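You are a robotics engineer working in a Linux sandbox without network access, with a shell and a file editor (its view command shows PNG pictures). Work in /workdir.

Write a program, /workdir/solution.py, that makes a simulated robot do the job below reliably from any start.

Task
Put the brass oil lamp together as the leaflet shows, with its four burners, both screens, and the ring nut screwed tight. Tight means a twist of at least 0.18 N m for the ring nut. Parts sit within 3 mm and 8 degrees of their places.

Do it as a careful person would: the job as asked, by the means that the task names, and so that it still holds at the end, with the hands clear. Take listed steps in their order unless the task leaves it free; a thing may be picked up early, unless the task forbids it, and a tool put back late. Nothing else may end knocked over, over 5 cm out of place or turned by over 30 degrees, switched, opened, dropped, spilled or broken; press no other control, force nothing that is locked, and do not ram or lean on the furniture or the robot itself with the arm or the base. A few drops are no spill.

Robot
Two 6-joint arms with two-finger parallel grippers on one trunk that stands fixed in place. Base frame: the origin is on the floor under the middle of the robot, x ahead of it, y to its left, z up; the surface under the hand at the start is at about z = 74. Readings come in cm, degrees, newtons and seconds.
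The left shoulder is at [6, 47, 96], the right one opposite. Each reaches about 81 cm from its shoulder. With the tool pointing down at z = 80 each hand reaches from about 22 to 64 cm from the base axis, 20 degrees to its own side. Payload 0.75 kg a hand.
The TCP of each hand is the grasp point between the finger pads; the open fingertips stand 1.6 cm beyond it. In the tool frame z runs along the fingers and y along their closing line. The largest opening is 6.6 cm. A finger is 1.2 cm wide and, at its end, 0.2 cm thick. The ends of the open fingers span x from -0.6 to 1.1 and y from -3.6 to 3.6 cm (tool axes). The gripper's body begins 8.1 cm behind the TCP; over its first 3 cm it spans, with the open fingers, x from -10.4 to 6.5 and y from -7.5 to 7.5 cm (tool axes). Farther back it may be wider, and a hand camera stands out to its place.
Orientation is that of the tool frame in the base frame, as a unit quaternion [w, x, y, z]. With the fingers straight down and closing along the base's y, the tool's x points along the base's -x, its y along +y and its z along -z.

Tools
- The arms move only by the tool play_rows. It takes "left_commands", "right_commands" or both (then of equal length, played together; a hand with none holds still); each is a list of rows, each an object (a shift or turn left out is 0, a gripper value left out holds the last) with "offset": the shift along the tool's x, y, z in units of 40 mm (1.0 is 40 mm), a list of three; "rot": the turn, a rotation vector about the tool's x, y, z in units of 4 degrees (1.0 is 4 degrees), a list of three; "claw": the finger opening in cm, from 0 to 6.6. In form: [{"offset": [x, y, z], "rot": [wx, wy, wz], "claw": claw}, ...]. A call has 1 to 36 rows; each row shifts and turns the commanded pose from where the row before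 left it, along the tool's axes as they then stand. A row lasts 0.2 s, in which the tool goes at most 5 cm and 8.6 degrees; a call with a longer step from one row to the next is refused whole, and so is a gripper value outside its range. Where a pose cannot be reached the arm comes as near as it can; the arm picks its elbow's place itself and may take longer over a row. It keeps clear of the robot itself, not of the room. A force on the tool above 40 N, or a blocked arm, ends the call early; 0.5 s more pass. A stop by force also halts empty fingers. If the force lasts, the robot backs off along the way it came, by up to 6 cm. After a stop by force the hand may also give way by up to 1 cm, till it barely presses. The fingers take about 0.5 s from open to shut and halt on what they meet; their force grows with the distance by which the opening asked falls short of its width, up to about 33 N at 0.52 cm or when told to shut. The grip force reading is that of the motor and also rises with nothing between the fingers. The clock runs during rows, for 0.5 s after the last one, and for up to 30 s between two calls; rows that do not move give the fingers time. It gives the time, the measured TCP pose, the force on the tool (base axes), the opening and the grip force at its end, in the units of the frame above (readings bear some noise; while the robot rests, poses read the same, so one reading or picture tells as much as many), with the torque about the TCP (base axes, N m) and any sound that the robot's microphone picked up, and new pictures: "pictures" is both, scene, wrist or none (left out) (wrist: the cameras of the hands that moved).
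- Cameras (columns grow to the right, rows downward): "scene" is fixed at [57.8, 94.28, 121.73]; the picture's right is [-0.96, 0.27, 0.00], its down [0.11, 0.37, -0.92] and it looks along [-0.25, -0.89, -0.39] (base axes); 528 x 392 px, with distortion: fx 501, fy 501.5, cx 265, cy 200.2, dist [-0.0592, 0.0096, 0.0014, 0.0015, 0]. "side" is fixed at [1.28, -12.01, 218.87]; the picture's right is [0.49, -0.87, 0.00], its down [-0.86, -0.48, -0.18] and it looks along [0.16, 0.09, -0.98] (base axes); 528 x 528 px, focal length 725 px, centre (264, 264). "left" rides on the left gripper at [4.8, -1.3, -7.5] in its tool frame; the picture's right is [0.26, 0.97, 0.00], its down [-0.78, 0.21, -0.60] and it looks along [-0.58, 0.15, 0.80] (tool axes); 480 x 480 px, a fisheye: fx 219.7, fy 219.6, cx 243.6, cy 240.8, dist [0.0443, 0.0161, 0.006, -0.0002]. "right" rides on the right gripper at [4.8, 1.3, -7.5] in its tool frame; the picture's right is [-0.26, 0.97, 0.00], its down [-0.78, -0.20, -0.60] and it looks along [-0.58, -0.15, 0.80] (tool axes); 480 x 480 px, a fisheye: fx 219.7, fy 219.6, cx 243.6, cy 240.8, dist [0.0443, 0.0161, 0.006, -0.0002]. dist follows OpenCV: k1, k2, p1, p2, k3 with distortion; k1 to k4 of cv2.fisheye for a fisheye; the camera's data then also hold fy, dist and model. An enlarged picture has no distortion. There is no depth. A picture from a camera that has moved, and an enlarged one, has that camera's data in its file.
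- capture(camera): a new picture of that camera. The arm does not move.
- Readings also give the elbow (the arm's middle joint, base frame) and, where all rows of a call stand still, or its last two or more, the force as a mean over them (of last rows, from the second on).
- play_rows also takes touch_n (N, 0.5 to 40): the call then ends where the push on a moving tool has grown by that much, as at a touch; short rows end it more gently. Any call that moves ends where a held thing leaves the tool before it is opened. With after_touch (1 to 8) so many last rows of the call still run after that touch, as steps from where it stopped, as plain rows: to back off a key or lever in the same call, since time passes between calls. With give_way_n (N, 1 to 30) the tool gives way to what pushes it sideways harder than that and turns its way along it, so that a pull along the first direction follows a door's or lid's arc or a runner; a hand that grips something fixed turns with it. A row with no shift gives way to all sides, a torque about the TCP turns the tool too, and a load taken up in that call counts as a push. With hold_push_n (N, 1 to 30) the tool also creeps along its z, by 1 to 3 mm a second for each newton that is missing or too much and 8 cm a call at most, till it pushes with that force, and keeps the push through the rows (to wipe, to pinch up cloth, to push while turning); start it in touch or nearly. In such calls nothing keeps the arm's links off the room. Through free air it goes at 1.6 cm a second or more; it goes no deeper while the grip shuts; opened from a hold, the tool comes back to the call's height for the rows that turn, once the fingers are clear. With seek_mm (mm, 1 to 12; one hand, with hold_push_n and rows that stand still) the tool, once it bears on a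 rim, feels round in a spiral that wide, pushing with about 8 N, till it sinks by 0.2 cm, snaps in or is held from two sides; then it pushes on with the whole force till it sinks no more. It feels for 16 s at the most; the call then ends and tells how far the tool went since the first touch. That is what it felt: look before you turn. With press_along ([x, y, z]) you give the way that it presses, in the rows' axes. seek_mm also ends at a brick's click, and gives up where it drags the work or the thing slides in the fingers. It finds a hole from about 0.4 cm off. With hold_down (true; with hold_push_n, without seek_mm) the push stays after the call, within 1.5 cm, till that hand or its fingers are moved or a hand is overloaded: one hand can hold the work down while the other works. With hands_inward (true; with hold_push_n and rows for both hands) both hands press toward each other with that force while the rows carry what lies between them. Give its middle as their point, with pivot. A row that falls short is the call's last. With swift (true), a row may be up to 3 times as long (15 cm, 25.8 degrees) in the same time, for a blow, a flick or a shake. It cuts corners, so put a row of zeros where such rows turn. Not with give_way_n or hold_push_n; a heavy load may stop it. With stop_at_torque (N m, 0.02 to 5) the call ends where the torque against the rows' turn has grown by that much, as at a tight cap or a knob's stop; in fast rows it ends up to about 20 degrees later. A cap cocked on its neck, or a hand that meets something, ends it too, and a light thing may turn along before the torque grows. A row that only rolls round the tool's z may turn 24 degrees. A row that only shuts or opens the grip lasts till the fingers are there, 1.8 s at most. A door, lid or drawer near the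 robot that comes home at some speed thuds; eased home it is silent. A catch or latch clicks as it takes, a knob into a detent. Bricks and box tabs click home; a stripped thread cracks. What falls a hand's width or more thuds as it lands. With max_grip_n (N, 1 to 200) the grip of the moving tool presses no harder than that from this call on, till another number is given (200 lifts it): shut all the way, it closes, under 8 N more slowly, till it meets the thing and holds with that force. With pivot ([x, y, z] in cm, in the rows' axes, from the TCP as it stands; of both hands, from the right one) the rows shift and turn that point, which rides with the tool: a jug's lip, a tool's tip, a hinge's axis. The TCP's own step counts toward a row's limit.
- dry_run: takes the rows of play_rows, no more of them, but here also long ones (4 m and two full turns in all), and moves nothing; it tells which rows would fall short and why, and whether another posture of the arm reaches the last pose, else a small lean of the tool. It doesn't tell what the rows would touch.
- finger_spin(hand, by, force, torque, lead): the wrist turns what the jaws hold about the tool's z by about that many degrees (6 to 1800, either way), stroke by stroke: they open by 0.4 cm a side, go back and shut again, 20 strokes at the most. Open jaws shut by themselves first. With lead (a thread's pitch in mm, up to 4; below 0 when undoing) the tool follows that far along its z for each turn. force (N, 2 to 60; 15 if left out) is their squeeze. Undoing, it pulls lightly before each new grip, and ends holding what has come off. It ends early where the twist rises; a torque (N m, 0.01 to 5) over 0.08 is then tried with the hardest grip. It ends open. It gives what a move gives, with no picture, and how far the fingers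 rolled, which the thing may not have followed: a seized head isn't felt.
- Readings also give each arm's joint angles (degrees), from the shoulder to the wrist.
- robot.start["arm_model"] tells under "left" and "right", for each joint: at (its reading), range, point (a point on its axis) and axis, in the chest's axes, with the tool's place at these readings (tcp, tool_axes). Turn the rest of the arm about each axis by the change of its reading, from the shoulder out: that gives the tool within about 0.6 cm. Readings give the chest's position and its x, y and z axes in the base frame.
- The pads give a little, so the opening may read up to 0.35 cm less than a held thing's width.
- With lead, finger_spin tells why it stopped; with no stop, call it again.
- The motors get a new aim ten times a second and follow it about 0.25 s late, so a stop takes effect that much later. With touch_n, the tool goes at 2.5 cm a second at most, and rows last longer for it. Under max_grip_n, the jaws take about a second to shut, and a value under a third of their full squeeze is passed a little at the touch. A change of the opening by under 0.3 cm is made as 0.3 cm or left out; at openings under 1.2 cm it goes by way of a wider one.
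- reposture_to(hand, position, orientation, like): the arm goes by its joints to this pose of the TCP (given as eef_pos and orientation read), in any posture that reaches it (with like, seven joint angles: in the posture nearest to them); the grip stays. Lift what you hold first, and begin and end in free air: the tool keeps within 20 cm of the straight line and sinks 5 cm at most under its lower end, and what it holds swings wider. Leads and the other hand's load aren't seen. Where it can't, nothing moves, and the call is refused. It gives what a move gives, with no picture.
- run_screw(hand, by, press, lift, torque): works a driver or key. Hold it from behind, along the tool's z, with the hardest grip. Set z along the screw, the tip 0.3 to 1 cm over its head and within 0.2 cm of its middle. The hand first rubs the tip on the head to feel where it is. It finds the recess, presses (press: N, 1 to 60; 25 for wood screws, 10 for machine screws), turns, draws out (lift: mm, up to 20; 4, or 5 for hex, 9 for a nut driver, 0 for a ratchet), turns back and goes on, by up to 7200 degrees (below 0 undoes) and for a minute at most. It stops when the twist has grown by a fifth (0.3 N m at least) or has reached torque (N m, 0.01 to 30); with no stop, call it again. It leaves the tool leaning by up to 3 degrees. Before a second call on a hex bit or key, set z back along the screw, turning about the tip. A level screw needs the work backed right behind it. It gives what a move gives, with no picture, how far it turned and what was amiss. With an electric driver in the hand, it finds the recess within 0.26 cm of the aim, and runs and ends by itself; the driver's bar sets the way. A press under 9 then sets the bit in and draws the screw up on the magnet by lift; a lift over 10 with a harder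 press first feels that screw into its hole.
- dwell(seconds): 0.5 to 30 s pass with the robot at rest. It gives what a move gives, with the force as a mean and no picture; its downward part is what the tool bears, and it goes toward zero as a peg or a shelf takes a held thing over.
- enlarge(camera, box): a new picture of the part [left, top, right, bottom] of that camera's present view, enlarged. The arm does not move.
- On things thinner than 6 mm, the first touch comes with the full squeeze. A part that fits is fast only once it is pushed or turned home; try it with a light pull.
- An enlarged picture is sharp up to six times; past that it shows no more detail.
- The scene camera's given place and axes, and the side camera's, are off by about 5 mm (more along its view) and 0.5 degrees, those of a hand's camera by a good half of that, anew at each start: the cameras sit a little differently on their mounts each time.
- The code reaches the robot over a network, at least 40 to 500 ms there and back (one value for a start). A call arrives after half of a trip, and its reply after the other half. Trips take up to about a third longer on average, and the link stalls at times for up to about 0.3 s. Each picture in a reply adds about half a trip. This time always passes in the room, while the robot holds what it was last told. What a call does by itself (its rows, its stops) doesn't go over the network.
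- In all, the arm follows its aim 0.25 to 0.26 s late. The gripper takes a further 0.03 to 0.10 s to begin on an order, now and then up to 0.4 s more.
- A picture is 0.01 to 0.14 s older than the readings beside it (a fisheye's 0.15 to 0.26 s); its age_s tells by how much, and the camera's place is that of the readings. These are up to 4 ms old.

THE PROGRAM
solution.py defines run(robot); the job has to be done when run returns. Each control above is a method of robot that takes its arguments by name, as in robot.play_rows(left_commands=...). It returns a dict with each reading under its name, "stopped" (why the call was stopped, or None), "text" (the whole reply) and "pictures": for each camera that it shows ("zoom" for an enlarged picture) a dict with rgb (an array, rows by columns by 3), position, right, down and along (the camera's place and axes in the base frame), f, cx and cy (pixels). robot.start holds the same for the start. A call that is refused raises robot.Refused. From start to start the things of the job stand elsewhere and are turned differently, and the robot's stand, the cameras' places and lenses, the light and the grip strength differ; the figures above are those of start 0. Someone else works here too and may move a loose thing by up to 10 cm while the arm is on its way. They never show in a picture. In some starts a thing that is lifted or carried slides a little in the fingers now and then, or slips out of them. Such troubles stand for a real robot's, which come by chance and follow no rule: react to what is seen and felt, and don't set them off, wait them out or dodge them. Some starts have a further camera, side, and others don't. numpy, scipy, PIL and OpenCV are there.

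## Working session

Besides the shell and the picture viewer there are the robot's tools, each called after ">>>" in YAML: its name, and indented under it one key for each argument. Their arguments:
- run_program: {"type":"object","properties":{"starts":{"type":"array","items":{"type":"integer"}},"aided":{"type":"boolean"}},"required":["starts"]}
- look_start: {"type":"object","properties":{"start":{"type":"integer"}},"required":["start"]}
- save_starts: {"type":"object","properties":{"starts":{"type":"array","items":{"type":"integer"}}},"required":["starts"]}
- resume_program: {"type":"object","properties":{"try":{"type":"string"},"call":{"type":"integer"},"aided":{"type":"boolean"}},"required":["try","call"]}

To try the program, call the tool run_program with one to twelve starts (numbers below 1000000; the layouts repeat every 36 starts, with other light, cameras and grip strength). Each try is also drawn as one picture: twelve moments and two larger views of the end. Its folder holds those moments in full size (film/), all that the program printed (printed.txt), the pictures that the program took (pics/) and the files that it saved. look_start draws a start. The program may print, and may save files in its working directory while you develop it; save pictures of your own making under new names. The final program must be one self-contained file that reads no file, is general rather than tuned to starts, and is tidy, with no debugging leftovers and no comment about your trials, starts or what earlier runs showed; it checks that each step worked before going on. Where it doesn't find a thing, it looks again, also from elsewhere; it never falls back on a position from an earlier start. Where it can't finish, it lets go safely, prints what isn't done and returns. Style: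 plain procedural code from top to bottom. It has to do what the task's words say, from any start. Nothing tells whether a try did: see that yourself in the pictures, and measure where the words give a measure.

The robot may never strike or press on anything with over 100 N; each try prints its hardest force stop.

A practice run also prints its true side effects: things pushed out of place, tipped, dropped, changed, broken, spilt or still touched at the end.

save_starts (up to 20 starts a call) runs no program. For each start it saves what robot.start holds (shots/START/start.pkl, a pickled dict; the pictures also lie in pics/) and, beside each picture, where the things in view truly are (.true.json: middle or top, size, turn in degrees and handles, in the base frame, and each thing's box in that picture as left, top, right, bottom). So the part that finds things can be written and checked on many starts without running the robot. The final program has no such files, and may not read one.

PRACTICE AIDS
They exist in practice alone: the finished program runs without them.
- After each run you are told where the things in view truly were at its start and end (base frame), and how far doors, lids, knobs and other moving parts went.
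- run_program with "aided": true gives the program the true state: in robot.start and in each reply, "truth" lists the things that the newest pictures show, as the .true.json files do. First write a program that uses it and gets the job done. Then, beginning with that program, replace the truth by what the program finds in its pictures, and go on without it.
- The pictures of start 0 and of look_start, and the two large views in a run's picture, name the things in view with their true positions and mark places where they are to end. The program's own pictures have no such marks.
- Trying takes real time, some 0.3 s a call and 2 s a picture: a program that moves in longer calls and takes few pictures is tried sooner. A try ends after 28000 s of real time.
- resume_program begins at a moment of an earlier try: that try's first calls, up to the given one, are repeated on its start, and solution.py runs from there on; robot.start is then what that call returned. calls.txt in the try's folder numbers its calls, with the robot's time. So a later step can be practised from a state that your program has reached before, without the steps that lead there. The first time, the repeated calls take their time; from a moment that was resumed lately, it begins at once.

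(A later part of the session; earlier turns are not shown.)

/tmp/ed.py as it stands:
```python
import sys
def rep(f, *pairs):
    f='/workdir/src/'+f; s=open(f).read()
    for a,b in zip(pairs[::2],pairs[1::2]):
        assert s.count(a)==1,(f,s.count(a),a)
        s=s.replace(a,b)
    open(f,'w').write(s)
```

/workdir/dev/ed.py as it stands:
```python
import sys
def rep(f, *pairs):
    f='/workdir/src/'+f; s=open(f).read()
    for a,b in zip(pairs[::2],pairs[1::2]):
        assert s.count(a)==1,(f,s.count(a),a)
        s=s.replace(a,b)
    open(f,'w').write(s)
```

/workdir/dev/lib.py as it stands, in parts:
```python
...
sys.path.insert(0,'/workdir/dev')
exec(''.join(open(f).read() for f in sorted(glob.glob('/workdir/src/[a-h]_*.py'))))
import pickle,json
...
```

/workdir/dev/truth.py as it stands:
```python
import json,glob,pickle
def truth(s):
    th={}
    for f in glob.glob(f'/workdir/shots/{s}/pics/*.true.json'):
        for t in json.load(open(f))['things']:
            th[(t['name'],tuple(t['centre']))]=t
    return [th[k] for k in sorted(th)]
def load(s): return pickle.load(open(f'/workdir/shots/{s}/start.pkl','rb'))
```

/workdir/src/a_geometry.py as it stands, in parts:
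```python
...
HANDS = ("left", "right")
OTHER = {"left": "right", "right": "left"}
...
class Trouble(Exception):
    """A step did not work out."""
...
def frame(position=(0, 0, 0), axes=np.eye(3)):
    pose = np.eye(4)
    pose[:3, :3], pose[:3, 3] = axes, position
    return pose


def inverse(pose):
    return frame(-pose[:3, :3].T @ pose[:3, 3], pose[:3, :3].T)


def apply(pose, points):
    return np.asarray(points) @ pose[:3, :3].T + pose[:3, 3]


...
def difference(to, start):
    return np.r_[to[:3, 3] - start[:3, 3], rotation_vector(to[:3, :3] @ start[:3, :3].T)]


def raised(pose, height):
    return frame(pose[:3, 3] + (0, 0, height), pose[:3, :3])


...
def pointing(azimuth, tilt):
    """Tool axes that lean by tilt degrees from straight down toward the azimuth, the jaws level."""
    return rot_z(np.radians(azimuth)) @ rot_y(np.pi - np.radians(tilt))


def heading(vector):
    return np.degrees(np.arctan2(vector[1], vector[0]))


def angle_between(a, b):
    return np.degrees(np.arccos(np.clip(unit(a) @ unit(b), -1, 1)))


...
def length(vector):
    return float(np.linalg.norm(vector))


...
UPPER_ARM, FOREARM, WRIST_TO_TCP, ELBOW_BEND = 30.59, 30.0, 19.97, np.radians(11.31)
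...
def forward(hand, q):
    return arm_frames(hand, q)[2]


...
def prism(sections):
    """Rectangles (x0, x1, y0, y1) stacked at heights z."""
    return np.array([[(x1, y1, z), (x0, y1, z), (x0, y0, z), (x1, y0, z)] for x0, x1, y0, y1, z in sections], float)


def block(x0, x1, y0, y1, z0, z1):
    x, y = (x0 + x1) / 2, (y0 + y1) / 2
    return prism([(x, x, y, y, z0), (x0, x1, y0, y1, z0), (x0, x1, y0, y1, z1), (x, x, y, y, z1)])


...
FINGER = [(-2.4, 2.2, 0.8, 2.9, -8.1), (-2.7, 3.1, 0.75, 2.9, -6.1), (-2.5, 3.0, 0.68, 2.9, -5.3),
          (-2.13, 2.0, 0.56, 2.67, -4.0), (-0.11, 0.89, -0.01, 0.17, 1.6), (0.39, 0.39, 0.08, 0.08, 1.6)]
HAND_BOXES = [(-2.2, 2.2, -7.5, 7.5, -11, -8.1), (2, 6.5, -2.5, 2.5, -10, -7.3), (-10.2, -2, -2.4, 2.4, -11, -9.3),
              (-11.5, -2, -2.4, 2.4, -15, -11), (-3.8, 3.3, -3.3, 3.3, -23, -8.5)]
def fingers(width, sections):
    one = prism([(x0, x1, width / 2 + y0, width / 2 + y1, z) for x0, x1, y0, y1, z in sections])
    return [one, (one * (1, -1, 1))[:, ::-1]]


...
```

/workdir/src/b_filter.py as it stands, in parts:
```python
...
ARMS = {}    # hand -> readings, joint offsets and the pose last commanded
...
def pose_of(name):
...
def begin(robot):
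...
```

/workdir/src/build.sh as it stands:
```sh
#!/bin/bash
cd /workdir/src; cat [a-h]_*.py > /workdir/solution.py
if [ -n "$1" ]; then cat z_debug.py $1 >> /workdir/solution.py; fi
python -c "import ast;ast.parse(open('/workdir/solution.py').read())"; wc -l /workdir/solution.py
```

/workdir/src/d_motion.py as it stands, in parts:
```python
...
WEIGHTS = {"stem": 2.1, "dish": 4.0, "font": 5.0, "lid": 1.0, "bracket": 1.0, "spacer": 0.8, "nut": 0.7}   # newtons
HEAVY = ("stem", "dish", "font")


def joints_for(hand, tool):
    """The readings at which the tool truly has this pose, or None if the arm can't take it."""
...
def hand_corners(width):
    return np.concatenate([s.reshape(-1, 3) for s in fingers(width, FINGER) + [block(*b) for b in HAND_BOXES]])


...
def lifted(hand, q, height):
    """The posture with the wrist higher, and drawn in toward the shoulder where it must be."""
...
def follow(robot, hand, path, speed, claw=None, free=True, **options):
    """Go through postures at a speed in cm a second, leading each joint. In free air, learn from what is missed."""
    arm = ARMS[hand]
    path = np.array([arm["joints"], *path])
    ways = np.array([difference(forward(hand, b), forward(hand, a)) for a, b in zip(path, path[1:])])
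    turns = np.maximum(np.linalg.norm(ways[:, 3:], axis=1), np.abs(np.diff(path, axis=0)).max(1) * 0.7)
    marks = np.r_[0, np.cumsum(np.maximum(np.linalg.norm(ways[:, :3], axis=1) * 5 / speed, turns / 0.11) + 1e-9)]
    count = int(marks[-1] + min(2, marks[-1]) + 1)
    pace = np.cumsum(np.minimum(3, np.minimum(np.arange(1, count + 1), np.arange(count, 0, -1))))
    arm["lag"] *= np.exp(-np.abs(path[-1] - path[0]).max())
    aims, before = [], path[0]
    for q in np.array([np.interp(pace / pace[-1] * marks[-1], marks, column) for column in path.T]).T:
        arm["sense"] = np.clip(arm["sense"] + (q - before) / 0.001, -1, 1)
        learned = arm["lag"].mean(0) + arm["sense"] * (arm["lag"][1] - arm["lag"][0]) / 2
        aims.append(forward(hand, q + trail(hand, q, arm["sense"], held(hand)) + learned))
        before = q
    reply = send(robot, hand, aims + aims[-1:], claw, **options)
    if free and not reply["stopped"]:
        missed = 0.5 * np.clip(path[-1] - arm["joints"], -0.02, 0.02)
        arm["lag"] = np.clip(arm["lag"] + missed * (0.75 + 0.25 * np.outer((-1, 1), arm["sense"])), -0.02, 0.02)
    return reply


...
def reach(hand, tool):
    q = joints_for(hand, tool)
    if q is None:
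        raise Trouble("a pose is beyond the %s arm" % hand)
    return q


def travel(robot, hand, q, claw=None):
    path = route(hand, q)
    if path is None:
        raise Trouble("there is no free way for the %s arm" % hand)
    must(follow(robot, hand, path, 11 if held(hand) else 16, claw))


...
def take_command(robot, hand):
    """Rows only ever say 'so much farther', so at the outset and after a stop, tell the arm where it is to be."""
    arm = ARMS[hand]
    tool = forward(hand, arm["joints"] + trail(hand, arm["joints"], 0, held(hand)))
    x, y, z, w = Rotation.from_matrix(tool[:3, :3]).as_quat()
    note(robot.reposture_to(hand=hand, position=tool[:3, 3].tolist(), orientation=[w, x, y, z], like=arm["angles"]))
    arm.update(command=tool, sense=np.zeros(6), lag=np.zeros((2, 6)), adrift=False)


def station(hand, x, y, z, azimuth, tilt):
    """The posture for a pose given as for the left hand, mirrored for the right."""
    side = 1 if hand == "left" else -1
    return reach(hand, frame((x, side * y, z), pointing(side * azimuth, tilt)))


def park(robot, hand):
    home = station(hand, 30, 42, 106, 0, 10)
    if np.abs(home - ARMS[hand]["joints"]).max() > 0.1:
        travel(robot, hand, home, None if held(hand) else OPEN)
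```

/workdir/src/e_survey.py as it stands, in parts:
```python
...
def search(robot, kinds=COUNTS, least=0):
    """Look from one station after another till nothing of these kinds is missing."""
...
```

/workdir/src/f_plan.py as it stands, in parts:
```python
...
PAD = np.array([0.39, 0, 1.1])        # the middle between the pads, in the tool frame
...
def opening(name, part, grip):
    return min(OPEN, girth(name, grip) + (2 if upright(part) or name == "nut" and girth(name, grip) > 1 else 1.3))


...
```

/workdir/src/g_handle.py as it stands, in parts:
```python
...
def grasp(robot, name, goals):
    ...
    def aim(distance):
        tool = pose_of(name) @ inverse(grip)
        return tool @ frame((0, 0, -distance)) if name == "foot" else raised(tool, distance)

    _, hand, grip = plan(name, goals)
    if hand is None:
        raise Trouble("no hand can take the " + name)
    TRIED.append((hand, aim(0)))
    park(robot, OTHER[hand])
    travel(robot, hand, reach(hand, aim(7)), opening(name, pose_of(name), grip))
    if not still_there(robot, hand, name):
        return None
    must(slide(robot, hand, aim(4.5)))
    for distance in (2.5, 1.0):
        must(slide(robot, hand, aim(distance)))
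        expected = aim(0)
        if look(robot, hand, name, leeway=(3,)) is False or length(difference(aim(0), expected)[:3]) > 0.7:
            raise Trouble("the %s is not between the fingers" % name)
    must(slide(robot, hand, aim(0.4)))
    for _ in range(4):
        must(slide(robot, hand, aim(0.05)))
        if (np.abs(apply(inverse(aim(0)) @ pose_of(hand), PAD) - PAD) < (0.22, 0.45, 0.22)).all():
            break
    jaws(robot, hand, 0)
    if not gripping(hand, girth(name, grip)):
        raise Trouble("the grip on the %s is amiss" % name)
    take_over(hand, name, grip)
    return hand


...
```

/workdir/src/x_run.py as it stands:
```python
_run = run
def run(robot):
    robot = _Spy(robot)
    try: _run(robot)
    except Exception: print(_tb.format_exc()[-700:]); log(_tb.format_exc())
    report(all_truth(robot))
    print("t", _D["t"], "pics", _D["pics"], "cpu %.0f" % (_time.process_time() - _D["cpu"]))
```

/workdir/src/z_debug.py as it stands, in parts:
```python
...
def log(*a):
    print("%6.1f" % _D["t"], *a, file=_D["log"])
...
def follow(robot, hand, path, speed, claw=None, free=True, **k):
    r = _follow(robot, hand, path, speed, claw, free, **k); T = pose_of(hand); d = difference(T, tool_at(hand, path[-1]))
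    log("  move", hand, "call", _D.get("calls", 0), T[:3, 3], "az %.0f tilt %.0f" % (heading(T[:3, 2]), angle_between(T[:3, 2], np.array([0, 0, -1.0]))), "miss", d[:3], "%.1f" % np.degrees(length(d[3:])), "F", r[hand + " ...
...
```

```bash
cd /workdir; cat > dev/miss.py <<'E'
import re,glob,sys,numpy as np
allm=[]
for f in sorted(glob.glob('/workdir/runs/%s_start*/log.txt'%sys.argv[1])):
    ms=[]
    for l in open(f):
        m=re.search(r'move (\w+) call (\d+) \[(.*?)\] az (\S+) tilt (\S+) miss \[(.*?)\] (\S+)',l)
        if m:
            d=np.array(m.group(6).split(),float); ms.append((np.linalg.norm(d),float(m.group(7)),m.group(1),m.group(2),m.group(3),m.group(5)))
    a=np.array([m[0] for m in ms]); allm+=list(a)
    print(f.split('/')[-2],len(a),np.percentile(a,[50,90,97]).round(2),'>0.7:',[(m[2][0],m[3],round(m[0],1)) for m in ms if m[0]>0.7][:14])
E
python dev/miss.py '02[78]'
```

```text
027_start10 322 [0.13 0.31 0.55] >0.7: [('l', '1', np.float64(0.9)), ('r', '106', np.float64(1.2)), ('r', '121', np.float64(1.2)), ('r', '126', np.float64(0.7)), ('r', '136', np.float64(1.1)), ('l', '759', np.float64(0.8))]
027_start11 305 [0.16 0.32 0.4 ] >0.7: [('l', '1', np.float64(1.1)), ('r', '8', np.float64(0.8)), ('r', '147', np.float64(1.2)), ('r', '664', np.float64(0.8))]
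027_start12 323 [0.13 0.46 1.2 ] >0.7: [('r', '8', np.float64(0.7)), ('l', '122', np.float64(1.3)), ('l', '168', np.float64(1.2)), ('l', '292', np.float64(4.1)), ('l', '293', np.float64(4.0)), ('l', '294', np.float64(4.0)), ('l', '295', np.float64(4.0)), ('l', '296', np.float64(3.4)), ('l', '301', np.float64(1.7)), ('l', '303', np.float64(1.4)), ('l', '314', np.float64(48.8)), ('l', '315', np.float64(2.5)), ('r', '539', np.float64(1.0)), ('r', '596', np.float64(0.7))]
027_start13 57 [0.12 0.39 1.13] >0.7: [('r', '108', np.float64(1.4)), ('r', '124', np.float64(29.0)), ('r', '126', np.float64(1.0))]
027_start14 342 [0.16 0.35 0.55] >0.7: [('l', '130', np.float64(0.7)), ('l', '197', np.float64(37.0)), ('r', '616', np.float64(0.8)), ('r', '729', np.float64(0.7)), ('l', '857', np.float64(0.8))]
027_start15 56 [0.11 0.22 0.38] >0.7: [('l', '1', np.float64(0.8))]
027_start16 294 [0.13 0.32 0.52] >0.7: [('l', '1', np.float64(1.2)), ('l', '85', np.float64(1.2)), ('r', '565', np.float64(0.9))]
027_start9 305 [0.12 0.32 0.53] >0.7: [('l', '1', np.float64(1.4)), ('l', '124', np.float64(1.1)), ('r', '409', np.float64(0.8))]
028_start1 288 [0.12 0.26 0.37] >0.7: [('l', '1', np.float64(0.8)), ('r', '105', np.float64(1.1))]
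028_start11 370 [0.16 0.34 0.57] >0.7: [('l', '1', np.float64(1.1)), ('r', '8', np.float64(0.8)), ('r', '147', np.float64(1.2)), ('l', '831', np.float64(0.8)), ('r', '942', np.float64(1.1)), ('r', '961', np.float64(0.7))]
028_start12 331 [0.12 0.55 1.04] >0.7: [('r', '8', np.float64(0.7)), ('l', '81', np.float64(1.3)), ('r', '589', np.float64(2.3)), ('r', '592', np.float64(2.3)), ('r', '594', np.float64(1.7)), ('r', '595', np.float64(1.1)), ('r', '597', np.float64(1.2)), ('r', '599', np.float64(0.9)), ('r', '603', np.float64(0.9)), ('r', '606', np.float64(1.9)), ('r', '614', np.float64(1.4)), ('r', '617', np.float64(0.9)), ('r', '620', np.float64(0.8)), ('r', '623', np.float64(1.0))]
028_start13 296 [0.13 0.28 0.42] >0.7: [('r', '168', np.float64(1.4)), ('l', '766', np.float64(0.8))]
028_start15 303 [0.13 0.29 0.59] >0.7: [('l', '1', np.float64(0.8)), ('r', '97', np.float64(1.7)), ('l', '713', np.float64(0.9)), ('r', '757', np.float64(1.2)), ('r', '788', np.float64(1.1)), ('r', '828', np.float64(1.1))]
028_start3 354 [0.13 0.42 2.06] >0.7: [('r', '8', np.float64(0.9)), ('r', '102', np.float64(2.0)), ('r', '111', np.float64(0.8)), ('r', '113', np.float64(1.4)), ('r', '114', np.float64(1.7)), ('r', '115', np.float64(1.8)), ('r', '116', np.float64(1.9)), ('r', '117', np.float64(1.9)), ('r', '119', np.float64(1.4)), ('r', '121', np.float64(2.4)), ('r', '128', np.float64(2.1)), ('r', '131', np.float64(2.0)), ('r', '134', np.float64(1.3)), ('r', '137', np.float64(1.7))]
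```

```bash
cd /workdir/runs/028_start12; grep -n "move right" log.txt | sed -e 's/  */ /g' | awk '{for(i=1;i<=NF;i++) if($i=="call" && $(i+1)>=575 && $(i+1)<=626) print}' | cut -c1-150; grep -n "move right" ../028_start11/log.txt | sed -e 's/  */ /g' | awk '{for(i=1;i<=NF;i++) if($i=="call" && $(i+1)>=935 && $(i+1)<=965) print}' | cut -c1-150;  grep -n "move right" ../028_start15/log.txt | sed -e 's/  */ /g' | awk '{for(i=1;i<=NF;i++) if($i=="call" && $(i+1)>=750 && $(i+1)<=830) print}' | cut -c1-150
```

```text
1649: 955.7 move right call 575 [ 66.74 -13.16 76.12] az 31 tilt 40 miss [0.01 0.01 0.05] 0.2 F [-11.8, -7.6, 4.7] w 2.0
1650: 957.1 move right call 576 [ 66.76 -13.14 75.87] az 31 tilt 40 miss [0.02 0.03 0.15] 0.3 F [-18.7, -12.1, 5.5] w 2.0
1652: 960.9 move right call 578 [ 66.59 -12.99 79.89] az 32 tilt 40 miss [-0.17 0.03 0.03] 0.2 F [17.9, 11.0, -7.7] w 0.64
1658: 973.1 move right call 582 [29.7 6. 80.05] az -13 tilt 45 miss [0.05 0.06 0.24] 0.6 F [-1.0, 0.3, 2.0] w 0.64
1665: 976.8 move right call 585 [29.62 5.91 77.78] az -13 tilt 45 miss [-0.04 -0.04 -0.04] 0.3 F [-0.9, -2.8, 1.7] w 0.64
1666: 978.6 move right call 586 [29.7 5.91 76.77] az -13 tilt 45 miss [ 0.04 -0.05 0.15] 0.2 F [-4.5, -16.3, 5.1] w 0.62
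1667: 980.4 move right call 587 [29.79 6. 76.11] az -13 tilt 45 miss [0.13 0.05 0.29] 0.4 F [-4.1, -17.6, 7.5] w 0.62
1670: 983.3 move right call 589 [28.69 6.35 77.17] az -13 tilt 45 miss [ 1.74 -0.24 -1.46] 0.2 F [2.7, 11.7, -6.9] w 1.72
1676: 998.0 move right call 592 [32.27 7.47 81.44] az 77 tilt 5 miss [ 1.78 -0.38 -1.4 ] 0.5 F [-8.9, -19.5, 0.7] w 6.22
1679:1000.6 move right call 594 [31.45 7.85 79.21] az 63 tilt 7 miss [ 1.26 -0.24 -1.04] 0.4 F [10.4, 24.1, -3.2] w 6.22
1680:1002.5 move right call 595 [31.2 8.2 78.73] az 63 tilt 8 miss [1.01 0.1 0.48] 1.3 F [3.4, 6.4, 0.1] w 6.22
1683:1005.2 move right call 597 [30.69 7.79 75.61] az 71 tilt 6 miss [ 0.48 -0.31 -1.11] 1.0 F [-3.8, -10.7, 7.0] w 6.22
1686:1007.3 move right call 599 [30.82 8.58 76.66] az 75 tilt 7 miss [0.59 0.47 0.51] 1.4 F [-5.3, -12.0, -1.0] w 6.22
1687:1008.9 move right call 600 [30.63 8.26 75.62] az 78 tilt 6 miss [ 0.41 0.15 -0.19] 0.4 F [-0.1, 0.2, 10.8] w 6.22
1688:1010.1 move right call 601 [30.64 8.23 75.62] az 77 tilt 6 miss [ 0.42 0.12 -0.19] 0.5 F [6.7, 14.9, -5.1] w 6.22
1690:1014.5 move right call 603 [30.86 8.05 78.7 ] az 78 tilt 6 miss [ 0.28 -0.04 -0.9 ] 0.1 F [4.9, 13.2, -5.8] w 4.06
1693:1028.1 move right call 606 [ 35.18 -6.91 100.21] az -14 tilt 95 miss [ 1.34 -0.28 -1.26] 0.8 F [2.1, 2.0, 2.6] w 4.06
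1719:1039.4 move right call 614 [34.74 -6.9 98.93] az -14 tilt 96 miss [ 0.95 -0.33 -0.95] 1.3 F [1.7, 2.5, 2.6] w 4.06
1733:1043.0 move right call 617 [34.41 -6.94 98.73] az -14 tilt 96 miss [ 0.62 -0.36 -0.5 ] 1.4 F [3.2, 9.7, -4.4] w 4.06
1747:1046.5 move right call 620 [34.41 -6.99 98.69] az -14 tilt 95 miss [ 0.62 -0.41 -0.13] 1.4 F [0.9, -0.5, -3.4] w 4.06
1762:1050.0 move right call 623 [34.48 -7.03 99.26] az -14 tilt 95 miss [ 0.7 -0.45 -0.62] 1.1 F [0.9, 1.2, -6.5] w 4.06
1776:1053.3 move right call 626 [34.45 -6.99 98.96] az -14 tilt 95 miss [ 0.68 -0.41 -0.27] 1.3 F [-0.5, -1.7, 2.6] w 4.06
2346:1597.6 move right call 936 [38.99 0.84 96.9 ] az 46 tilt 14 miss [-0.04 0.02 -0.21] 0.2 F [11.3, 15.3, 2.5] w 0.22
2358:1600.5 move right call 939 [39.14 1. 96.82] az 47 tilt 15 miss [0.1 0.17 0.66] 0.6 F [8.3, 12.3, 3.0] w 0.22
2369:1603.5 move right call 942 [39.13 1.05 96.77] az 47 tilt 16 miss [0.09 0.22 1.12] 1.3 F [5.0, 7.6, 17.3] w 0.22
2381:1606.7 move right call 945 [39.18 1.01 98.2 ] az 47 tilt 16 miss [ 0.05 -0.03 -0.05] 0.2 F [-10.4, -14.9, -5.6] w 0.22
2400:1612.1 move right call 952 [39.05 0.9 98.21] az 47 tilt 15 miss [-0.01 0.07 0.05] 0.5 F [-7.4, -9.9, -4.0] w 0.22
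2410:1614.8 move right call 955 [39.06 0.89 97.39] az 46 tilt 14 miss [-0. 0.06 -0.1 ] 0.1 F [-4.1, -4.0, 0.4] w 0.22
2420:1617.5 move right call 958 [39.08 0.93 97.16] az 46 tilt 14 miss [0.02 0.11 0.06] 0.3 F [11.5, 15.5, 2.2] w 0.22
2431:1620.2 move right call 961 [38.98 0.89 98.8 ] az 47 tilt 15 miss [-0.11 0.05 0.7 ] 0.7 F [-1.9, -1.8, -6.4] w 0.22
2441:1623.0 move right call 964 [39.01 0.76 97.07] az 47 tilt 14 miss [-0.06 -0.07 -0.41] 0.2 F [1.6, 2.1, 4.2] w 0.22
1957:1332.8 move right call 751 [44.12 2.76 97.11] az 59 tilt 25 miss [0.03 0.05 0.02] 0.2 F [13.0, 16.6, 3.3] w 0.18
1969:1336.2 move right call 754 [44.21 2.83 96.82] az 59 tilt 26 miss [0.12 0.1 0.68] 1.0 F [13.1, 17.5, 5.4] w 0.18
1980:1339.6 move right call 757 [44.31 2.97 96.75] az 58 tilt 27 miss [0.22 0.25 1.11] 1.8 F [-2.2, -1.9, 10.6] w 0.18
1992:1343.4 move right call 760 [44.29 2.98 98.1 ] az 58 tilt 26 miss [-0.02 -0. -0.12] 0.5 F [-12.3, -17.4, -6.5] w 0.18
2011:1350.0 move right call 767 [44.03 2.75 98.04] az 58 tilt 25 miss [-0.04 0.05 -0.08] 0.4 F [-14.0, -18.0, -5.8] w 0.18
2021:1353.0 move right call 770 [44.15 2.81 97.59] az 59 tilt 25 miss [0.07 0.1 0.1 ] 0.2 F [15.4, 19.5, 3.3] w 0.18
2031:1355.8 move right call 773 [44.11 2.76 97.23] az 59 tilt 26 miss [0.03 0.06 0.14] 0.4 F [14.0, 19.1, 3.0] w 0.18
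2042:1358.9 move right call 776 [44.13 2.6 98.08] az 59 tilt 25 miss [ 0.06 -0.1 -0.06] 0.3 F [-8.0, -9.5, -2.7] w 0.18
2052:1362.1 move right call 779 [44.21 2.75 97.53] az 59 tilt 25 miss [0.13 0.04 0.05] 0.2 F [14.0, 16.3, 3.5] w 0.18
2063:1365.3 move right call 782 [44.07 2.69 96.76] az 58 tilt 25 miss [-0.04 -0.08 -0.42] 0.5 F [-12.9, -16.9, -5.1] w 0.18
2075:1368.5 move right call 785 [44.13 2.8 96.8 ] az 58 tilt 25 miss [0.05 0.09 0.64] 0.4 F [13.9, 17.6, 5.3] w 0.18
2086:1372.0 move right call 788 [44.24 2.92 96.75] az 58 tilt 26 miss [0.14 0.2 1.11] 1.5 F [2.1, 3.4, 11.1] w 0.18
2098:1375.6 move right call 791 [44.19 2.86 98.16] az 59 tilt 26 miss [-0.06 -0.05 -0.06] 0.2 F [-12.6, -17.0, -6.4] w 0.18
2117:1381.9 move right call 798 [44.12 2.67 98.16] az 58 tilt 24 miss [ 0.06 -0.05 0.06] 0.3 F [-13.1, -18.7, -7.3] w 0.18
2127:1385.1 move right call 801 [44.08 2.78 97.71] az 58 tilt 25 miss [0. 0.05 0.26] 0.3 F [15.0, 19.9, 3.2] w 0.18
2137:1388.0 move right call 804 [44.01 2.81 97.23] az 59 tilt 25 miss [-0.08 0.08 0.18] 0.4 F [-0.3, 1.5, 2.7] w 0.18
2148:1391.4 move right call 807 [44.02 2.74 97.93] az 59 tilt 25 miss [-0.06 0.02 -0.19] 0.4 F [-14.3, -16.9, -6.4] w 0.18
2158:1394.2 move right call 810 [44.18 2.72 97.58] az 58 tilt 25 miss [ 0.1 -0.01 0.12] 0.2 F [12.1, 15.3, 1.7] w 0.18
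2168:1397.3 move right call 813 [44.08 2.79 97.37] az 58 tilt 25 miss [0. 0.06 0.3 ] 0.3 F [15.1, 19.0, 2.3] w 0.18
2179:1400.3 move right call 816 [43.99 2.74 98.03] az 59 tilt 25 miss [-0.08 0.02 -0.08] 0.3 F [-13.8, -18.3, -6.8] w 0.18
2189:1403.4 move right call 819 [44.16 2.69 97.42] az 59 tilt 24 miss [ 0.08 -0.04 -0.03] 0.4 F [0.7, 0.3, 3.5] w 0.18
2199:1406.5 move right call 822 [44.12 2.72 96.88] az 58 tilt 24 miss [ 0.04 -0.01 -0.18] 0.3 F [11.1, 13.2, 0.0] w 0.18
2211:1409.9 move right call 825 [44.05 2.77 96.74] az 58 tilt 25 miss [-0.04 0.05 0.63] 0.8 F [13.3, 18.2, 4.0] w 0.18
2222:1413.5 move right call 828 [44.17 2.79 96.66] az 58 tilt 26 miss [0.09 0.06 1.06] 1.0 F [-0.2, -0.6, 10.4] w 0.18
```

View /workdir/start0/pics/000_side.png

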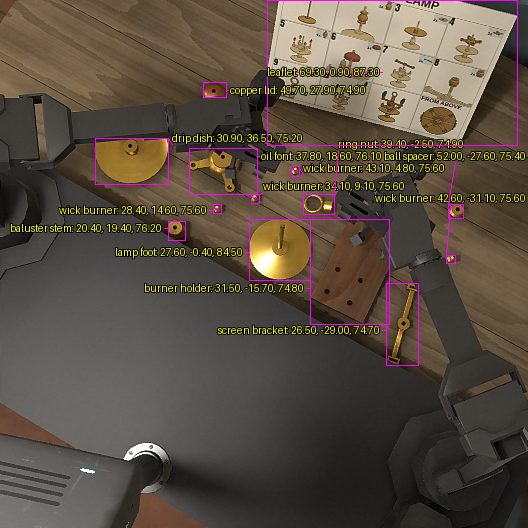

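```bash
cd /workdir/runs; for r in 027_start{9,10,11,12,14,16} 028_start*; do echo -n "$r: "; awk '/> insert/{if(n)printf "%s:%d ",n,c; n=$5 ($6?$6:""); c=0} /> lower/{c++} END{printf "%s:%d\n",n,c}' $r/log.txt; done; ls 028_start12/*.pkl | grep state; grep -n "STATE" 028_start12/log.txt | sed -n 10,20p; cat ../src/x_t1.py
```

```text
027_start9: stem:1 dish:1 font:1 burner4:1 burner3:1 burner1:1 burner2:1 lid:1 bracket:1 spacer:1 nut:1 screen1:1 screen2:1
027_start10: stem:1 dish:1 font:1 burner2:1 burner3:1 burner1:1 burner4:1 lid:1 bracket:1 spacer:1 nut:1 screen1:1 screen2:1
027_start11: stem:1 dish:1 font:1 burner3:1 burner1:1 burner2:1 burner4:1 lid:1 bracket:1 spacer:1 nut:0
027_start12: stem:0 stem:1 dish:1 font:1 burner4:1 burner2:1 burner3:1 burner1:1 burner1:1 lid:1 bracket:1 spacer:1
027_start14: stem:1 dish:1 font:1 burner2:1 burner4:1 burner1:1 burner3:1 lid:1 bracket:1 spacer:1 nut:1 screen1:1 screen2:1
027_start16: stem:1 dish:1 font:1 burner4:1 burner1:1 burner2:1 burner3:1 lid:1 bracket:1 spacer:1 nut:1 screen1:1 screen2:1
028_start1: stem:1 dish:1 font:1 burner3:1 burner1:1 burner2:1 burner4:1 lid:1 bracket:1 spacer:1 nut:1 screen1:1 screen2:1
028_start11: stem:0 stem:1 dish:1 font:1 burner3:1 burner1:1 burner2:1 burner4:1 lid:1 bracket:1 spacer:1 nut:1 screen1:1 screen2:2
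028_start12: stem:1 dish:1 font:1 burner4:1 burner2:1 burner3:1 burner1:1 lid:1 bracket:1 spacer:1 nut:0 nut:1 screen1:1 screen2:1
028_start13: stem:1 dish:1 font:1 burner3:1 burner2:1 burner4:1 burner1:1 lid:1 bracket:1 spacer:1 nut:1 screen1:1 screen2:1
028_start15: stem:1 dish:1 font:1 burner3:1 burner4:1 burner2:1 burner1:1 lid:1 bracket:1 spacer:1 nut:1 screen1:3 screen2:1
028_start3: stem:0 stem:2 dish:1 font:1 burner3:1 burner2:1 burner4:1 burner1:1 lid:1 bracket:1 bracket:1 spacer:1 nut:1 screen1:1 screen2:1
028_start12/state_02foot.pkl
028_start12/state_03foot.pkl
028_start12/state_04stem.pkl
028_start12/state_05dish.pkl
028_start12/state_06font.pkl
028_start12/state_07burner1.pkl
028_start12/state_08burner1.pkl
028_start12/state_09burner1.pkl
028_start12/state_10burner1.pkl
028_start12/state_11lid.pkl
028_start12/state_12bracket.pkl
028_start12/state_13spacer.pkl
028_start12/state_14nut.pkl
028_start12/state_15nut.pkl
028_start12/state_16nut.pkl
028_start12/state_17nut.pkl
028_start12/state_18tightening.pkl
028_start12/state_19screen1.pkl
028_start12/state_20screen2.pkl
028_start12/state_21inspection.pkl
1193: 719.0 STATE 11lid call 435
1347: 789.4 STATE 12bracket call 480
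1491: 857.5 STATE 13spacer call 523
1634: 930.7 STATE 14nut call 566
1672: 983.3 STATE 15nut call 590
2036:1147.2 STATE 16nut call 688
2043:1155.5 STATE 17nut call 690
2168:1225.9 STATE 18tightening call 730
2303:1455.5 STATE 19screen1 call 829
2409:1514.1 STATE 20screen2 call 869
2577:1586.9 STATE 21inspection call 927
ORDER = ["stem", "dish", "font", "burner 1", "burner 2", "burner 3", "burner 4", "lid", "bracket", "spacer"]
def run(robot):
    robot = _Spy(robot)
    try:
        begin(robot); survey(robot); save_state("survey"); log("table", pose_of("table")[:3, 3])
        check_foot(robot)
        site, blockers = lamp_site(); log("site", site, blockers)
        for name in blockers:
            goals = stopovers(name, 0, site); place(robot, pick(robot, name, goals), name, goals)
        if length(site - pose_of("foot")[:3, 3]) > 1: slide_foot(robot, site)
        save_state("foot")
        for name in ORDER:
            goals = seats(name)
            place(robot, pick(robot, name, goals), name, goals); save_state(name.replace(" ", ""))
    except Exception: print(_tb.format_exc()[-600:])
    report(all_truth(robot))
    print("t", _D["t"], "pics", _D["pics"], "cpu", _time.process_time() - _D["cpu"])
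```

```bash
cd /workdir/src; cat > x_dry.py <<'E'
def run(robot):
    begin(robot)
    hand = "right"
    def dry(tools):
        rows, cur = [], ARMS[hand]["command"]
        for T in tools:
            c = difference(inverse(cur) @ T, np.eye(4)); cur = T
            rows.append({"offset": (c[:3] / 4).tolist(), "rot": (np.degrees(c[3:]) / 4).tolist()})
        return robot.dry_run(right_commands=rows)
    T = frame((29.7, 6, 76.1), pointing(-13, 45))
    r = dry([raised(T, 20), raised(T, 10), T] + [T @ frame((0, 0, -k)) for k in (1, 2, 3, 4)])
    print(r.keys()); print(r["text"][:900])
    T = frame((29.65, -4.3, 76.85), pointing(0, 55))
    r = dry([raised(T, h) for h in (20, 10, 4, 3, 2, 1, 0)])
    print(r["text"][:900])
E
./build.sh x_dry.py
```

```text
2096 /workdir/solution.py
```

>>> run_program:
  starts: [12]
  aided: true

```text
start 12: the program ran to its end; ended at 1 s after 2 calls; force stops 0; side effects: none; picture: runs/029_start12/film.png
truly, at the start (base frame, cm): lamp foot middle [38.8, 3.8, 84.5], turned 42.0 degrees; baluster stem middle [58.2, 0.8, 76.2], turned -23.0 degrees; drip dish middle [41.1, 29.6, 75.2], turned 93.0 degrees; oil font middle [69.8, 24.2, 76.1], turned 76.0 degrees; wick burner middle [61.5, -36.0, 75.6], turned -3.0 degrees; wick burner middle [59.0, -17.2, 75.6], turned -46.0 degrees; wick burner middle [65.4, -27.6, 75.6], turned -149.0 degrees; wick burner middle [36.4, -35.9, 75.6], turned 100.0 degrees; copper lid middle [57.4, 27.5, 74.9], turned -72.0 degrees; screen bracket middle [52.9, -10.2, 74.7], turned 91.0 degrees; ball spacer middle [30.2, -26.1, 75.4], turned -65.0 degrees; green screen middle [49.0, -23.8, 78.2], turned -91.0 degrees; green screen middle [48.8, -29.8, 78.2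], turned -91.0 degrees; ring nut middle [65.8, -10.3, 74.9], turned 34.0 degrees; burner holder middle [43.1, -26.4, 74.8], turned -91.0 degrees
truly, at the end (base frame, cm): lamp foot middle [38.8, 3.8, 84.5], turned 42.0 degrees; baluster stem middle [58.2, 0.8, 76.2], turned -23.0 degrees; drip dish middle [41.1, 29.6, 75.2], turned 93.0 degrees; oil font middle [69.8, 24.2, 76.1], turned 76.0 degrees; wick burner middle [61.5, -36.0, 75.6], turned -3.0 degrees; wick burner middle [59.0, -17.2, 75.6], turned -46.0 degrees; wick burner middle [65.4, -27.6, 75.6], turned -149.0 degrees; wick burner middle [36.4, -35.9, 75.6], turned 100.0 degrees; copper lid middle [57.4, 27.5, 74.9], turned -72.0 degrees; screen bracket middle [52.9, -10.2, 74.7], turned 91.0 degrees; ball spacer middle [30.2, -26.1, 75.4], turned -65.0 degrees; green screen middle [49.0, -23.8, 78.2], turned -91.0 degrees; green screen middle [48.8, -29.8, 78.2], turned -91.0 degrees; ring nut middle [65.8, -10.3, 74.9], turned 34.0 degrees; burner holder middle [43.1, -26.4, 74.8], turned -91.0 degrees
dict_keys(['stopped', 'text', 'right hand would fall short', 'truth', 'pictures'])
right hand would fall short: row 1, 2, 3, 7 (row 1: the arm would meet the other arm; short by 9.9 cm and 12.0 degrees; no clear posture reaches the last pose from here; it does with the tool turned by [19.0, 17.0, 16.0] degrees about the base axes)
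right hand would fall short: row 6, 7 (row 6: the arm would meet the robot's body; short by 0.6 cm and 0.0 degrees; another posture of the arm reaches the last pose)
```

```bash
cd /workdir/src; cat > x_dry.py <<'E'
def run(robot):
    begin(robot)
    hand = "right"
    for h in HANDS:
        follow(robot, h, [lifted(h, ARMS[h]["joints"], k) for k in np.linspace(0, 8, 4)], 16)
        follow(robot, h, [station(h, 30, 42, 106, 0, 10)], 16)
    follow(robot, hand, [station(hand, 36, 5, 104, 0, 50)], 16)
    take_command(robot, hand)
    def dry(T):
        c = difference(inverse(ARMS[hand]["command"]) @ T, np.eye(4))
        return robot.dry_run(right_commands=[{"offset": (c[:3] / 4).tolist(), "rot": (np.degrees(c[3:]) / 4).tolist()}])
    rng = np.random.default_rng(0); out = []
    while len(out) < 900:
        ax = pointing(rng.uniform(-50, 80), rng.uniform(15, 100))
        w = np.array([rng.uniform(4, 24), rng.uniform(-30, 14), rng.uniform(84, 112)])
        T = frame(w + ax[:, 2] * WRIST_TO_TCP, ax)
        q = joints_for(hand, T)
        if q is None or T[2, 3] < 75.5 or T[0, 3] < 20: continue
        out.append((T, q, dry(T)["text"]))
    _pickle.dump(out, open("dry.pkl", "wb"))
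E
./build.sh x_dry.py
```

```text
2101 /workdir/solution.py
```

>>> run_program:
  starts: [12]
  aided: true

```text
start 12: the program ran to its end; ended at 287 s after 906 calls; force stops 0; side effects: none; picture: runs/030_start12/film.png
truly, at the start (base frame, cm): lamp foot middle [38.8, 3.8, 84.5], turned 42.0 degrees; baluster stem middle [58.2, 0.8, 76.2], turned -23.0 degrees; drip dish middle [41.1, 29.6, 75.2], turned 93.0 degrees; oil font middle [69.8, 24.2, 76.1], turned 76.0 degrees; wick burner middle [61.5, -36.0, 75.6], turned -3.0 degrees; wick burner middle [59.0, -17.2, 75.6], turned -46.0 degrees; wick burner middle [65.4, -27.6, 75.6], turned -149.0 degrees; wick burner middle [36.4, -35.9, 75.6], turned 100.0 degrees; copper lid middle [57.4, 27.5, 74.9], turned -72.0 degrees; screen bracket middle [52.9, -10.2, 74.7], turned 91.0 degrees; ball spacer middle [30.2, -26.1, 75.4], turned -65.0 degrees; green screen middle [49.0, -23.8, 78.2], turned -91.0 degrees; green screen middle [48.8, -29.8, 78.2], turned -91.0 degrees; ring nut middle [65.8, -10.3, 74.9], turned 34.0 degrees; burner holder middle [43.1, -26.4, 74.8], turned -91.0 degrees
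truly, at the end (base frame, cm): lamp foot middle [38.8, 3.8, 84.5], turned 42.0 degrees; baluster stem middle [58.2, 0.8, 76.2], turned -23.0 degrees; drip dish middle [41.1, 29.6, 75.2], turned 93.0 degrees; oil font middle [69.8, 24.2, 76.1], turned 76.0 degrees; wick burner middle [61.5, -36.0, 75.6], turned -3.0 degrees; wick burner middle [59.0, -17.2, 75.6], turned -46.0 degrees; wick burner middle [65.4, -27.6, 75.6], turned -149.0 degrees; wick burner middle [36.4, -35.9, 75.6], turned 100.0 degrees; copper lid middle [57.4, 27.5, 74.9], turned -72.0 degrees; screen bracket middle [52.9, -10.2, 74.7], turned 91.0 degrees; ball spacer middle [30.2, -26.1, 75.4], turned -65.0 degrees; green screen middle [49.0, -23.8, 78.2], turned -91.0 degrees; green screen middle [48.8, -29.8, 78.2], turned -91.0 degrees; ring nut middle [65.8, -10.3, 74.9], turned 34.0 degrees; burner holder middle [43.1, -26.4, 74.8], turned -91.0 degrees
```

```bash
cd /workdir/dev; cat lib.py | head -30; cat > dry1.py <<'E'
import pickle,re,collections,numpy as np
import matplotlib
E
python -c "import matplotlib" ; cat > dry1.py <<'E'
import pickle,re,collections,numpy as np,cv2,glob
src="".join(open(f).read() for f in sorted(glob.glob('/workdir/src/[a-h]_*.py'))); exec(src)
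out=pickle.load(open('/workdir/runs/030_start12/dry.pkl','rb'))
print(collections.Counter(re.sub(r'[-\d.]+','#',t)[:110] for _,_,t in out).most_common(8))
im=np.full((600,1200,3),255,np.uint8)
for T,q,t in out:
    w=T[:3,3]-T[:3,2]*WRIST_TO_TCP
    c=(0,0,255) if "robot's body" in t else (0,160,0) if "would fall short: none" in t or "short by" not in t else (255,0,0)
    cv2.circle(im,(int(w[0]*20),int(600-(w[2]-83)*20)),3,c,-1)
    cv2.circle(im,(int(600+(w[1]+30)*13),int(600-w[0]*20)),3,c,-1)
cv2.imwrite('g.png',im)
E
python dry1.py
```

```text
import glob,sys,os
sys.path.insert(0,'/workdir/dev')
exec(''.join(open(f).read() for f in sorted(glob.glob('/workdir/src/[a-h]_*.py'))))
import pickle,json
from truth import truth,load
np.set_printoptions(precision=2,suppress=True,linewidth=200)
KEY={"lamp foot": "foot", "baluster stem": "stem", "drip dish": "dish", "oil font": "font", "copper lid": "lid", "screen bracket": "bracket",
        "ball spacer": "spacer", "ring nut": "nut", "wick burner": "burner", "green screen": "screen", "burner holder": "holder", "leaflet": "leaflet"}
def true_pose(t):
    k=KEY[t['name']]; R=rot_z(np.radians(t['yaw']+(45 if k=='font' else 90 if k in('leaflet','screen') else 0)))@rot_x(np.radians(t['tilt']))
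    M=frame(np.array(t['centre'])-R@SHAPES[k]['middle'],R)
    if t['tilt']==0 and abs(M[2,3]-74)<.15: M[2,3]=74
    return M
[('every row is in reach', 774), ("right hand would fall short: row # (row #: the arm would meet the robot's body; short by # cm and # degrees; n", 120), ("right hand would fall short: row # (row #: the arm would meet the robot's body; short by # cm and # degrees; a", 3), ('right hand would fall short: row # (row #: joint # at its end (# is at the shoulder); short by # cm and # degr', 2), ('right hand would fall short: row # (row #: joint #, # at its end (# is at the shoulder); short by # cm and # d', 1)]Traceback (most recent call last):
  File "<string>", line 1, in <module>
    import matplotlib
ModuleNotFoundError: No module named 'matplotlib'
```

View /workdir/dev/g.png

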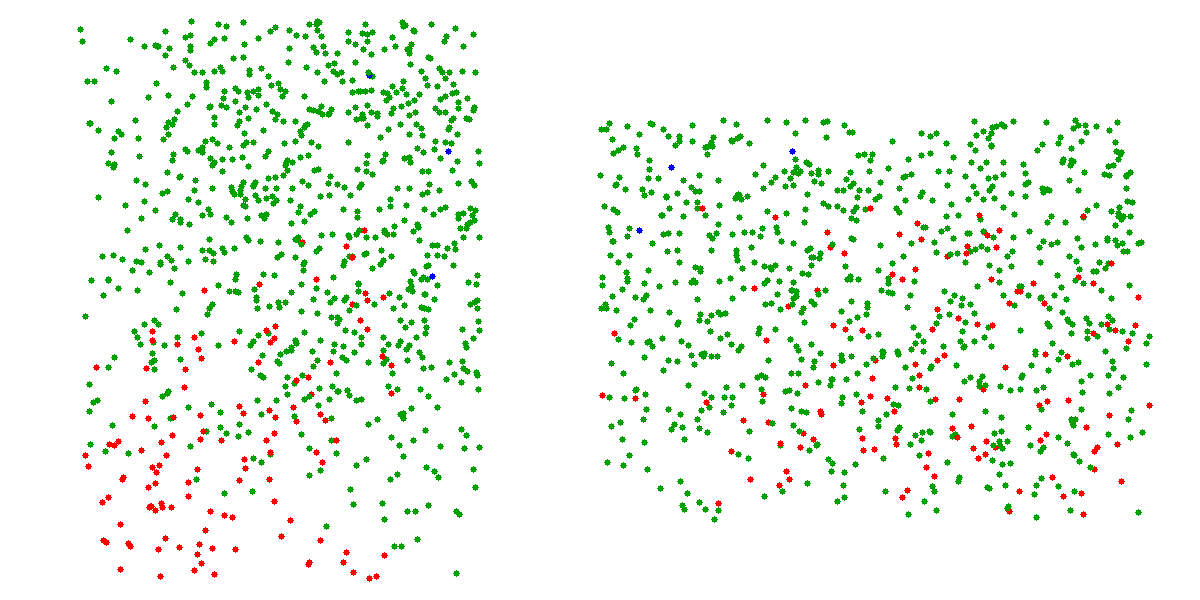

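```bash
cd /workdir/dev; cat > dry2.py <<'E'
from lib import *
import re
out=pickle.load(open('/workdir/runs/030_start12/dry.pkl','rb'))
out=[o for o in out if 'joint' not in o[2]]
bad=np.array(["body" in t for _,_,t in out]); short=np.array([float(re.search(r'short by ([\d.]+)',t).group(1)) if "body" in t else 0 for _,_,t in out])
def pts(n):
    return np.concatenate([s.reshape(-1,3) for s in fingers(6.6,FINGER)+[prism([(*b[:4],z) for z in np.linspace(*b[4:],n)]) for b in HAND_BOXES]])
for n in (2,6):
    P=pts(n); W=np.array([apply(T,P) for T,_,_ in out])
    g=np.maximum(W[...,0]-16,W[...,2]-84).min(1)
    print(n,'bad gaps',np.percentile(g[bad],[50,75,90,95,100]),'ok gaps',np.percentile(g[~bad],[0,1,5,10]))
best=[]
for F in np.arange(14,26,.5):
  for Z in np.arange(80,92,.5):
    g=np.maximum(W[...,0]-F,W[...,2]-Z).min(1); best.append((int(((g<0)!=bad).sum()),F,Z))
print(sorted(best)[:6])
_,F,Z=min(best); g=np.maximum(W[...,0]-F,W[...,2]-Z).min(1)
for i in np.nonzero((g<0)!=bad)[0]:
    T=out[i][0]; print(bad[i],short[i],round(g[i],1),T[:3,3],'wrist',T[:3,3]-T[:3,2]*20,'az %.0f tilt %.0f'%(heading(T[:3,2]),angle_between(T[:3,2],np.array([0,0,-1.]))),np.degrees(out[i][1]).round())
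E
python dry2.py | cut -c1-170 | head -50
```

```text
2 bad gaps [-1.62 -0.66  0.1   0.6   1.76] ok gaps [-0.69 -0.23  0.95  2.22]
6 bad gaps [-1.8  -0.98 -0.31  0.42  1.76] ok gaps [-0.69 -0.23  0.89  2.04]
[(19, np.float64(16.0), np.float64(83.5)), (19, np.float64(16.5), np.float64(83.0)), (19, np.float64(17.0), np.float64(83.0)), (20, np.float64(16.0), np.float64(84.0)), (
True 0.3 0.0 [ 26.53 -15.04  87.01] wrist [ 7.52 -8.87 87.68] az -18 tilt 88 [ 88.  42. 111. -75.  95. 154.]
True 0.6 0.9 [23.05  7.07 80.76] wrist [15.83  3.34 99.04] az 27 tilt 24 [ 79.  44.  75. -25.  48.  66.]
True 1.6 2.3 [ 22.69 -40.09  86.73] wrist [ 10.19 -29.82  98.49] az -39 tilt 54 [ 76.  -0. 157. -53.  66. 157.]
True 1.0 0.4 [26.4   2.5  78.46] wrist [18.35 -0.4  96.54] az 20 tilt 25 [ 75.  41.  86. -32.  42.  77.]
True 1.4 0.9 [22.16 -4.71 81.36] wrist [ 17.63   0.47 100.13] az -49 tilt 20 [ 76.  38.  83. -17.  71. 133.]
True 0.8 0.2 [29.43 -3.2  81.06] wrist [11.95 -8.82 88.98] az 18 tilt 67 [  81.   40.  110. -101.   57.  148.]
False 0.0 -0.1 [23.66 -2.09 89.63] wrist [  6.41 -12.2   90.3 ] az 30 tilt 88 [  89.   34.  120. -118.   75.  158.]
False 0.0 -0.1 [23.98  9.99 85.42] wrist [ 7.62  4.12 95.32] az 20 tilt 60 [ 88.  47.  76. -74.  57. 113.]
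True 2.3 1.2 [20.54  5.98 82.63] wrist [ 18.24  -0.2  101.51] az 70 tilt 19 [75. 36. 84. -3. 40.  8.]
False 0.0 -0.1 [ 35.28 -20.62  85.72] wrist [ 16.29 -14.43  86.67] az -18 tilt 87 [ 72.  40. 120. -89.  88. 160.]
True 0.8 0.2 [31.51 -0.14 86.29] wrist [11.57  1.21 87.11] az -4 tilt 88 [ 83.  54.  82. -90.  86. 136.]
True 0.4 0.2 [ 28.58 -12.91  80.33] wrist [13.5  -4.44 90.38] az -29 tilt 60 [ 80.  43.  99. -57.  77. 143.]
True 2.5 0.1 [ 25.8  -15.8   76.36] wrist [ 19.1  -16.49  95.19] az 6 tilt 20 [ 67.  24. 125. -41.  27.  97.]
True 0.7 0.6 [ 27.19 -14.29  76.57] wrist [ 19.58 -22.11  93.33] az 46 tilt 33 [  61.   23.  135. -141.   13.  155.]
True 2.6 1.3 [20.48 -5.07 81.92] wrist [ 17.3  -11.17 100.7 ] az 62 tilt 20 [ 72.  21. 114.  -8.  25.  17.]
True 0.3 2.3 [21.95  5.28 83.12] wrist [ 15.13  11.41 100.9 ] az -42 tilt 27 [ 81.  62.  35. -23.  98. 123.]
False 0.0 -0.7 [ 38.01 -28.51  83.32] wrist [ 19.7  -20.82  85.68] az -23 tilt 83 [ 62.  40. 129. -94.  82. 169.]
True 0.8 0.6 [24.57 20.66 86.33] wrist [14.81  4.13 91.96] az 59 tilt 74 [  80.   53.   73. -131.   27.  140.]
True 1.4 0.0 [27.34  1.26 77.83] wrist [16.26 -7.52 91.97] az 38 tilt 45 [ 75.  38. 106. -95.  25. 123.]
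```

```bash
cd /workdir/dev; python - <<'E'
from ed import rep
rep('d_motion.py',
'''HEAVY = ("stem", "dish", "font")
''','''HEAVY = ("stem", "dish", "font")
BOX_EDGES = np.array([prism([(*box[:4], z) for z in np.linspace(*box[4:], 6)]) for box in HAND_BOXES]).reshape(-1, 3)
''',
'''    return np.concatenate([s.reshape(-1, 3) for s in fingers(width, FINGER) + [block(*b) for b in HAND_BOXES]])
''','''    return np.r_[np.reshape(fingers(width, FINGER), (-1, 3)), BOX_EDGES]
''',
'''    if free and not reply["stopped"]:
        missed = 0.5 * np.clip(path[-1] - arm["joints"], -0.02, 0.02)
''','''    if reply["stopped"] or not free:
        return reply
    if length(difference(forward(hand, path[-1]), forward(hand, arm["joints"]))[:3]) > 0.9:
        take_command(robot, hand)   # the robot may have held the arm back, and then rows count from there
    else:
        missed = 0.5 * np.clip(path[-1] - arm["joints"], -0.02, 0.02)
''',
'''so at the outset and after a stop, tell the arm where it is to be."""''','''so now and then tell the arm outright where it is to be."""''')
rep('g_handle.py',
'''    park(robot, OTHER[hand])
    travel(robot, hand, reach(hand, aim(7)), opening(name, pose_of(name), grip))
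''','''    park(robot, OTHER[hand])
    travel(robot, hand, reach(hand, aim(7)), opening(name, pose_of(name), grip))
    take_command(robot, hand)
''',
'''        if (np.abs(apply(inverse(aim(0)) @ pose_of(hand), PAD) - PAD) < (0.22, 0.45, 0.22)).all():
            break
''','''        off = np.abs(apply(inverse(aim(0)) @ pose_of(hand), PAD) - PAD) / (1, 2, 1)
        if off.max() < 0.22:
            break
    if off.max() > 0.6:
        raise Trouble("the hand doesn't get down to the " + name)
''')
E
cd ../src; ./build.sh x_run.py; grep -n "take_command" [a-h]_*.py
```

```text
2097 /workdir/solution.py
d_motion.py:182:        take_command(robot, hand)   # the robot may have held the arm back, and then rows count from there
d_motion.py:222:def take_command(robot, hand):
e_survey.py:203:        take_command(robot, hand)
g_handle.py:52:    take_command(robot, hand)
g_handle.py:267:        take_command(robot, hand)
g_handle.py:396:            take_command(robot, hand)
h_main.py:63:        take_command(robot, hand)
```

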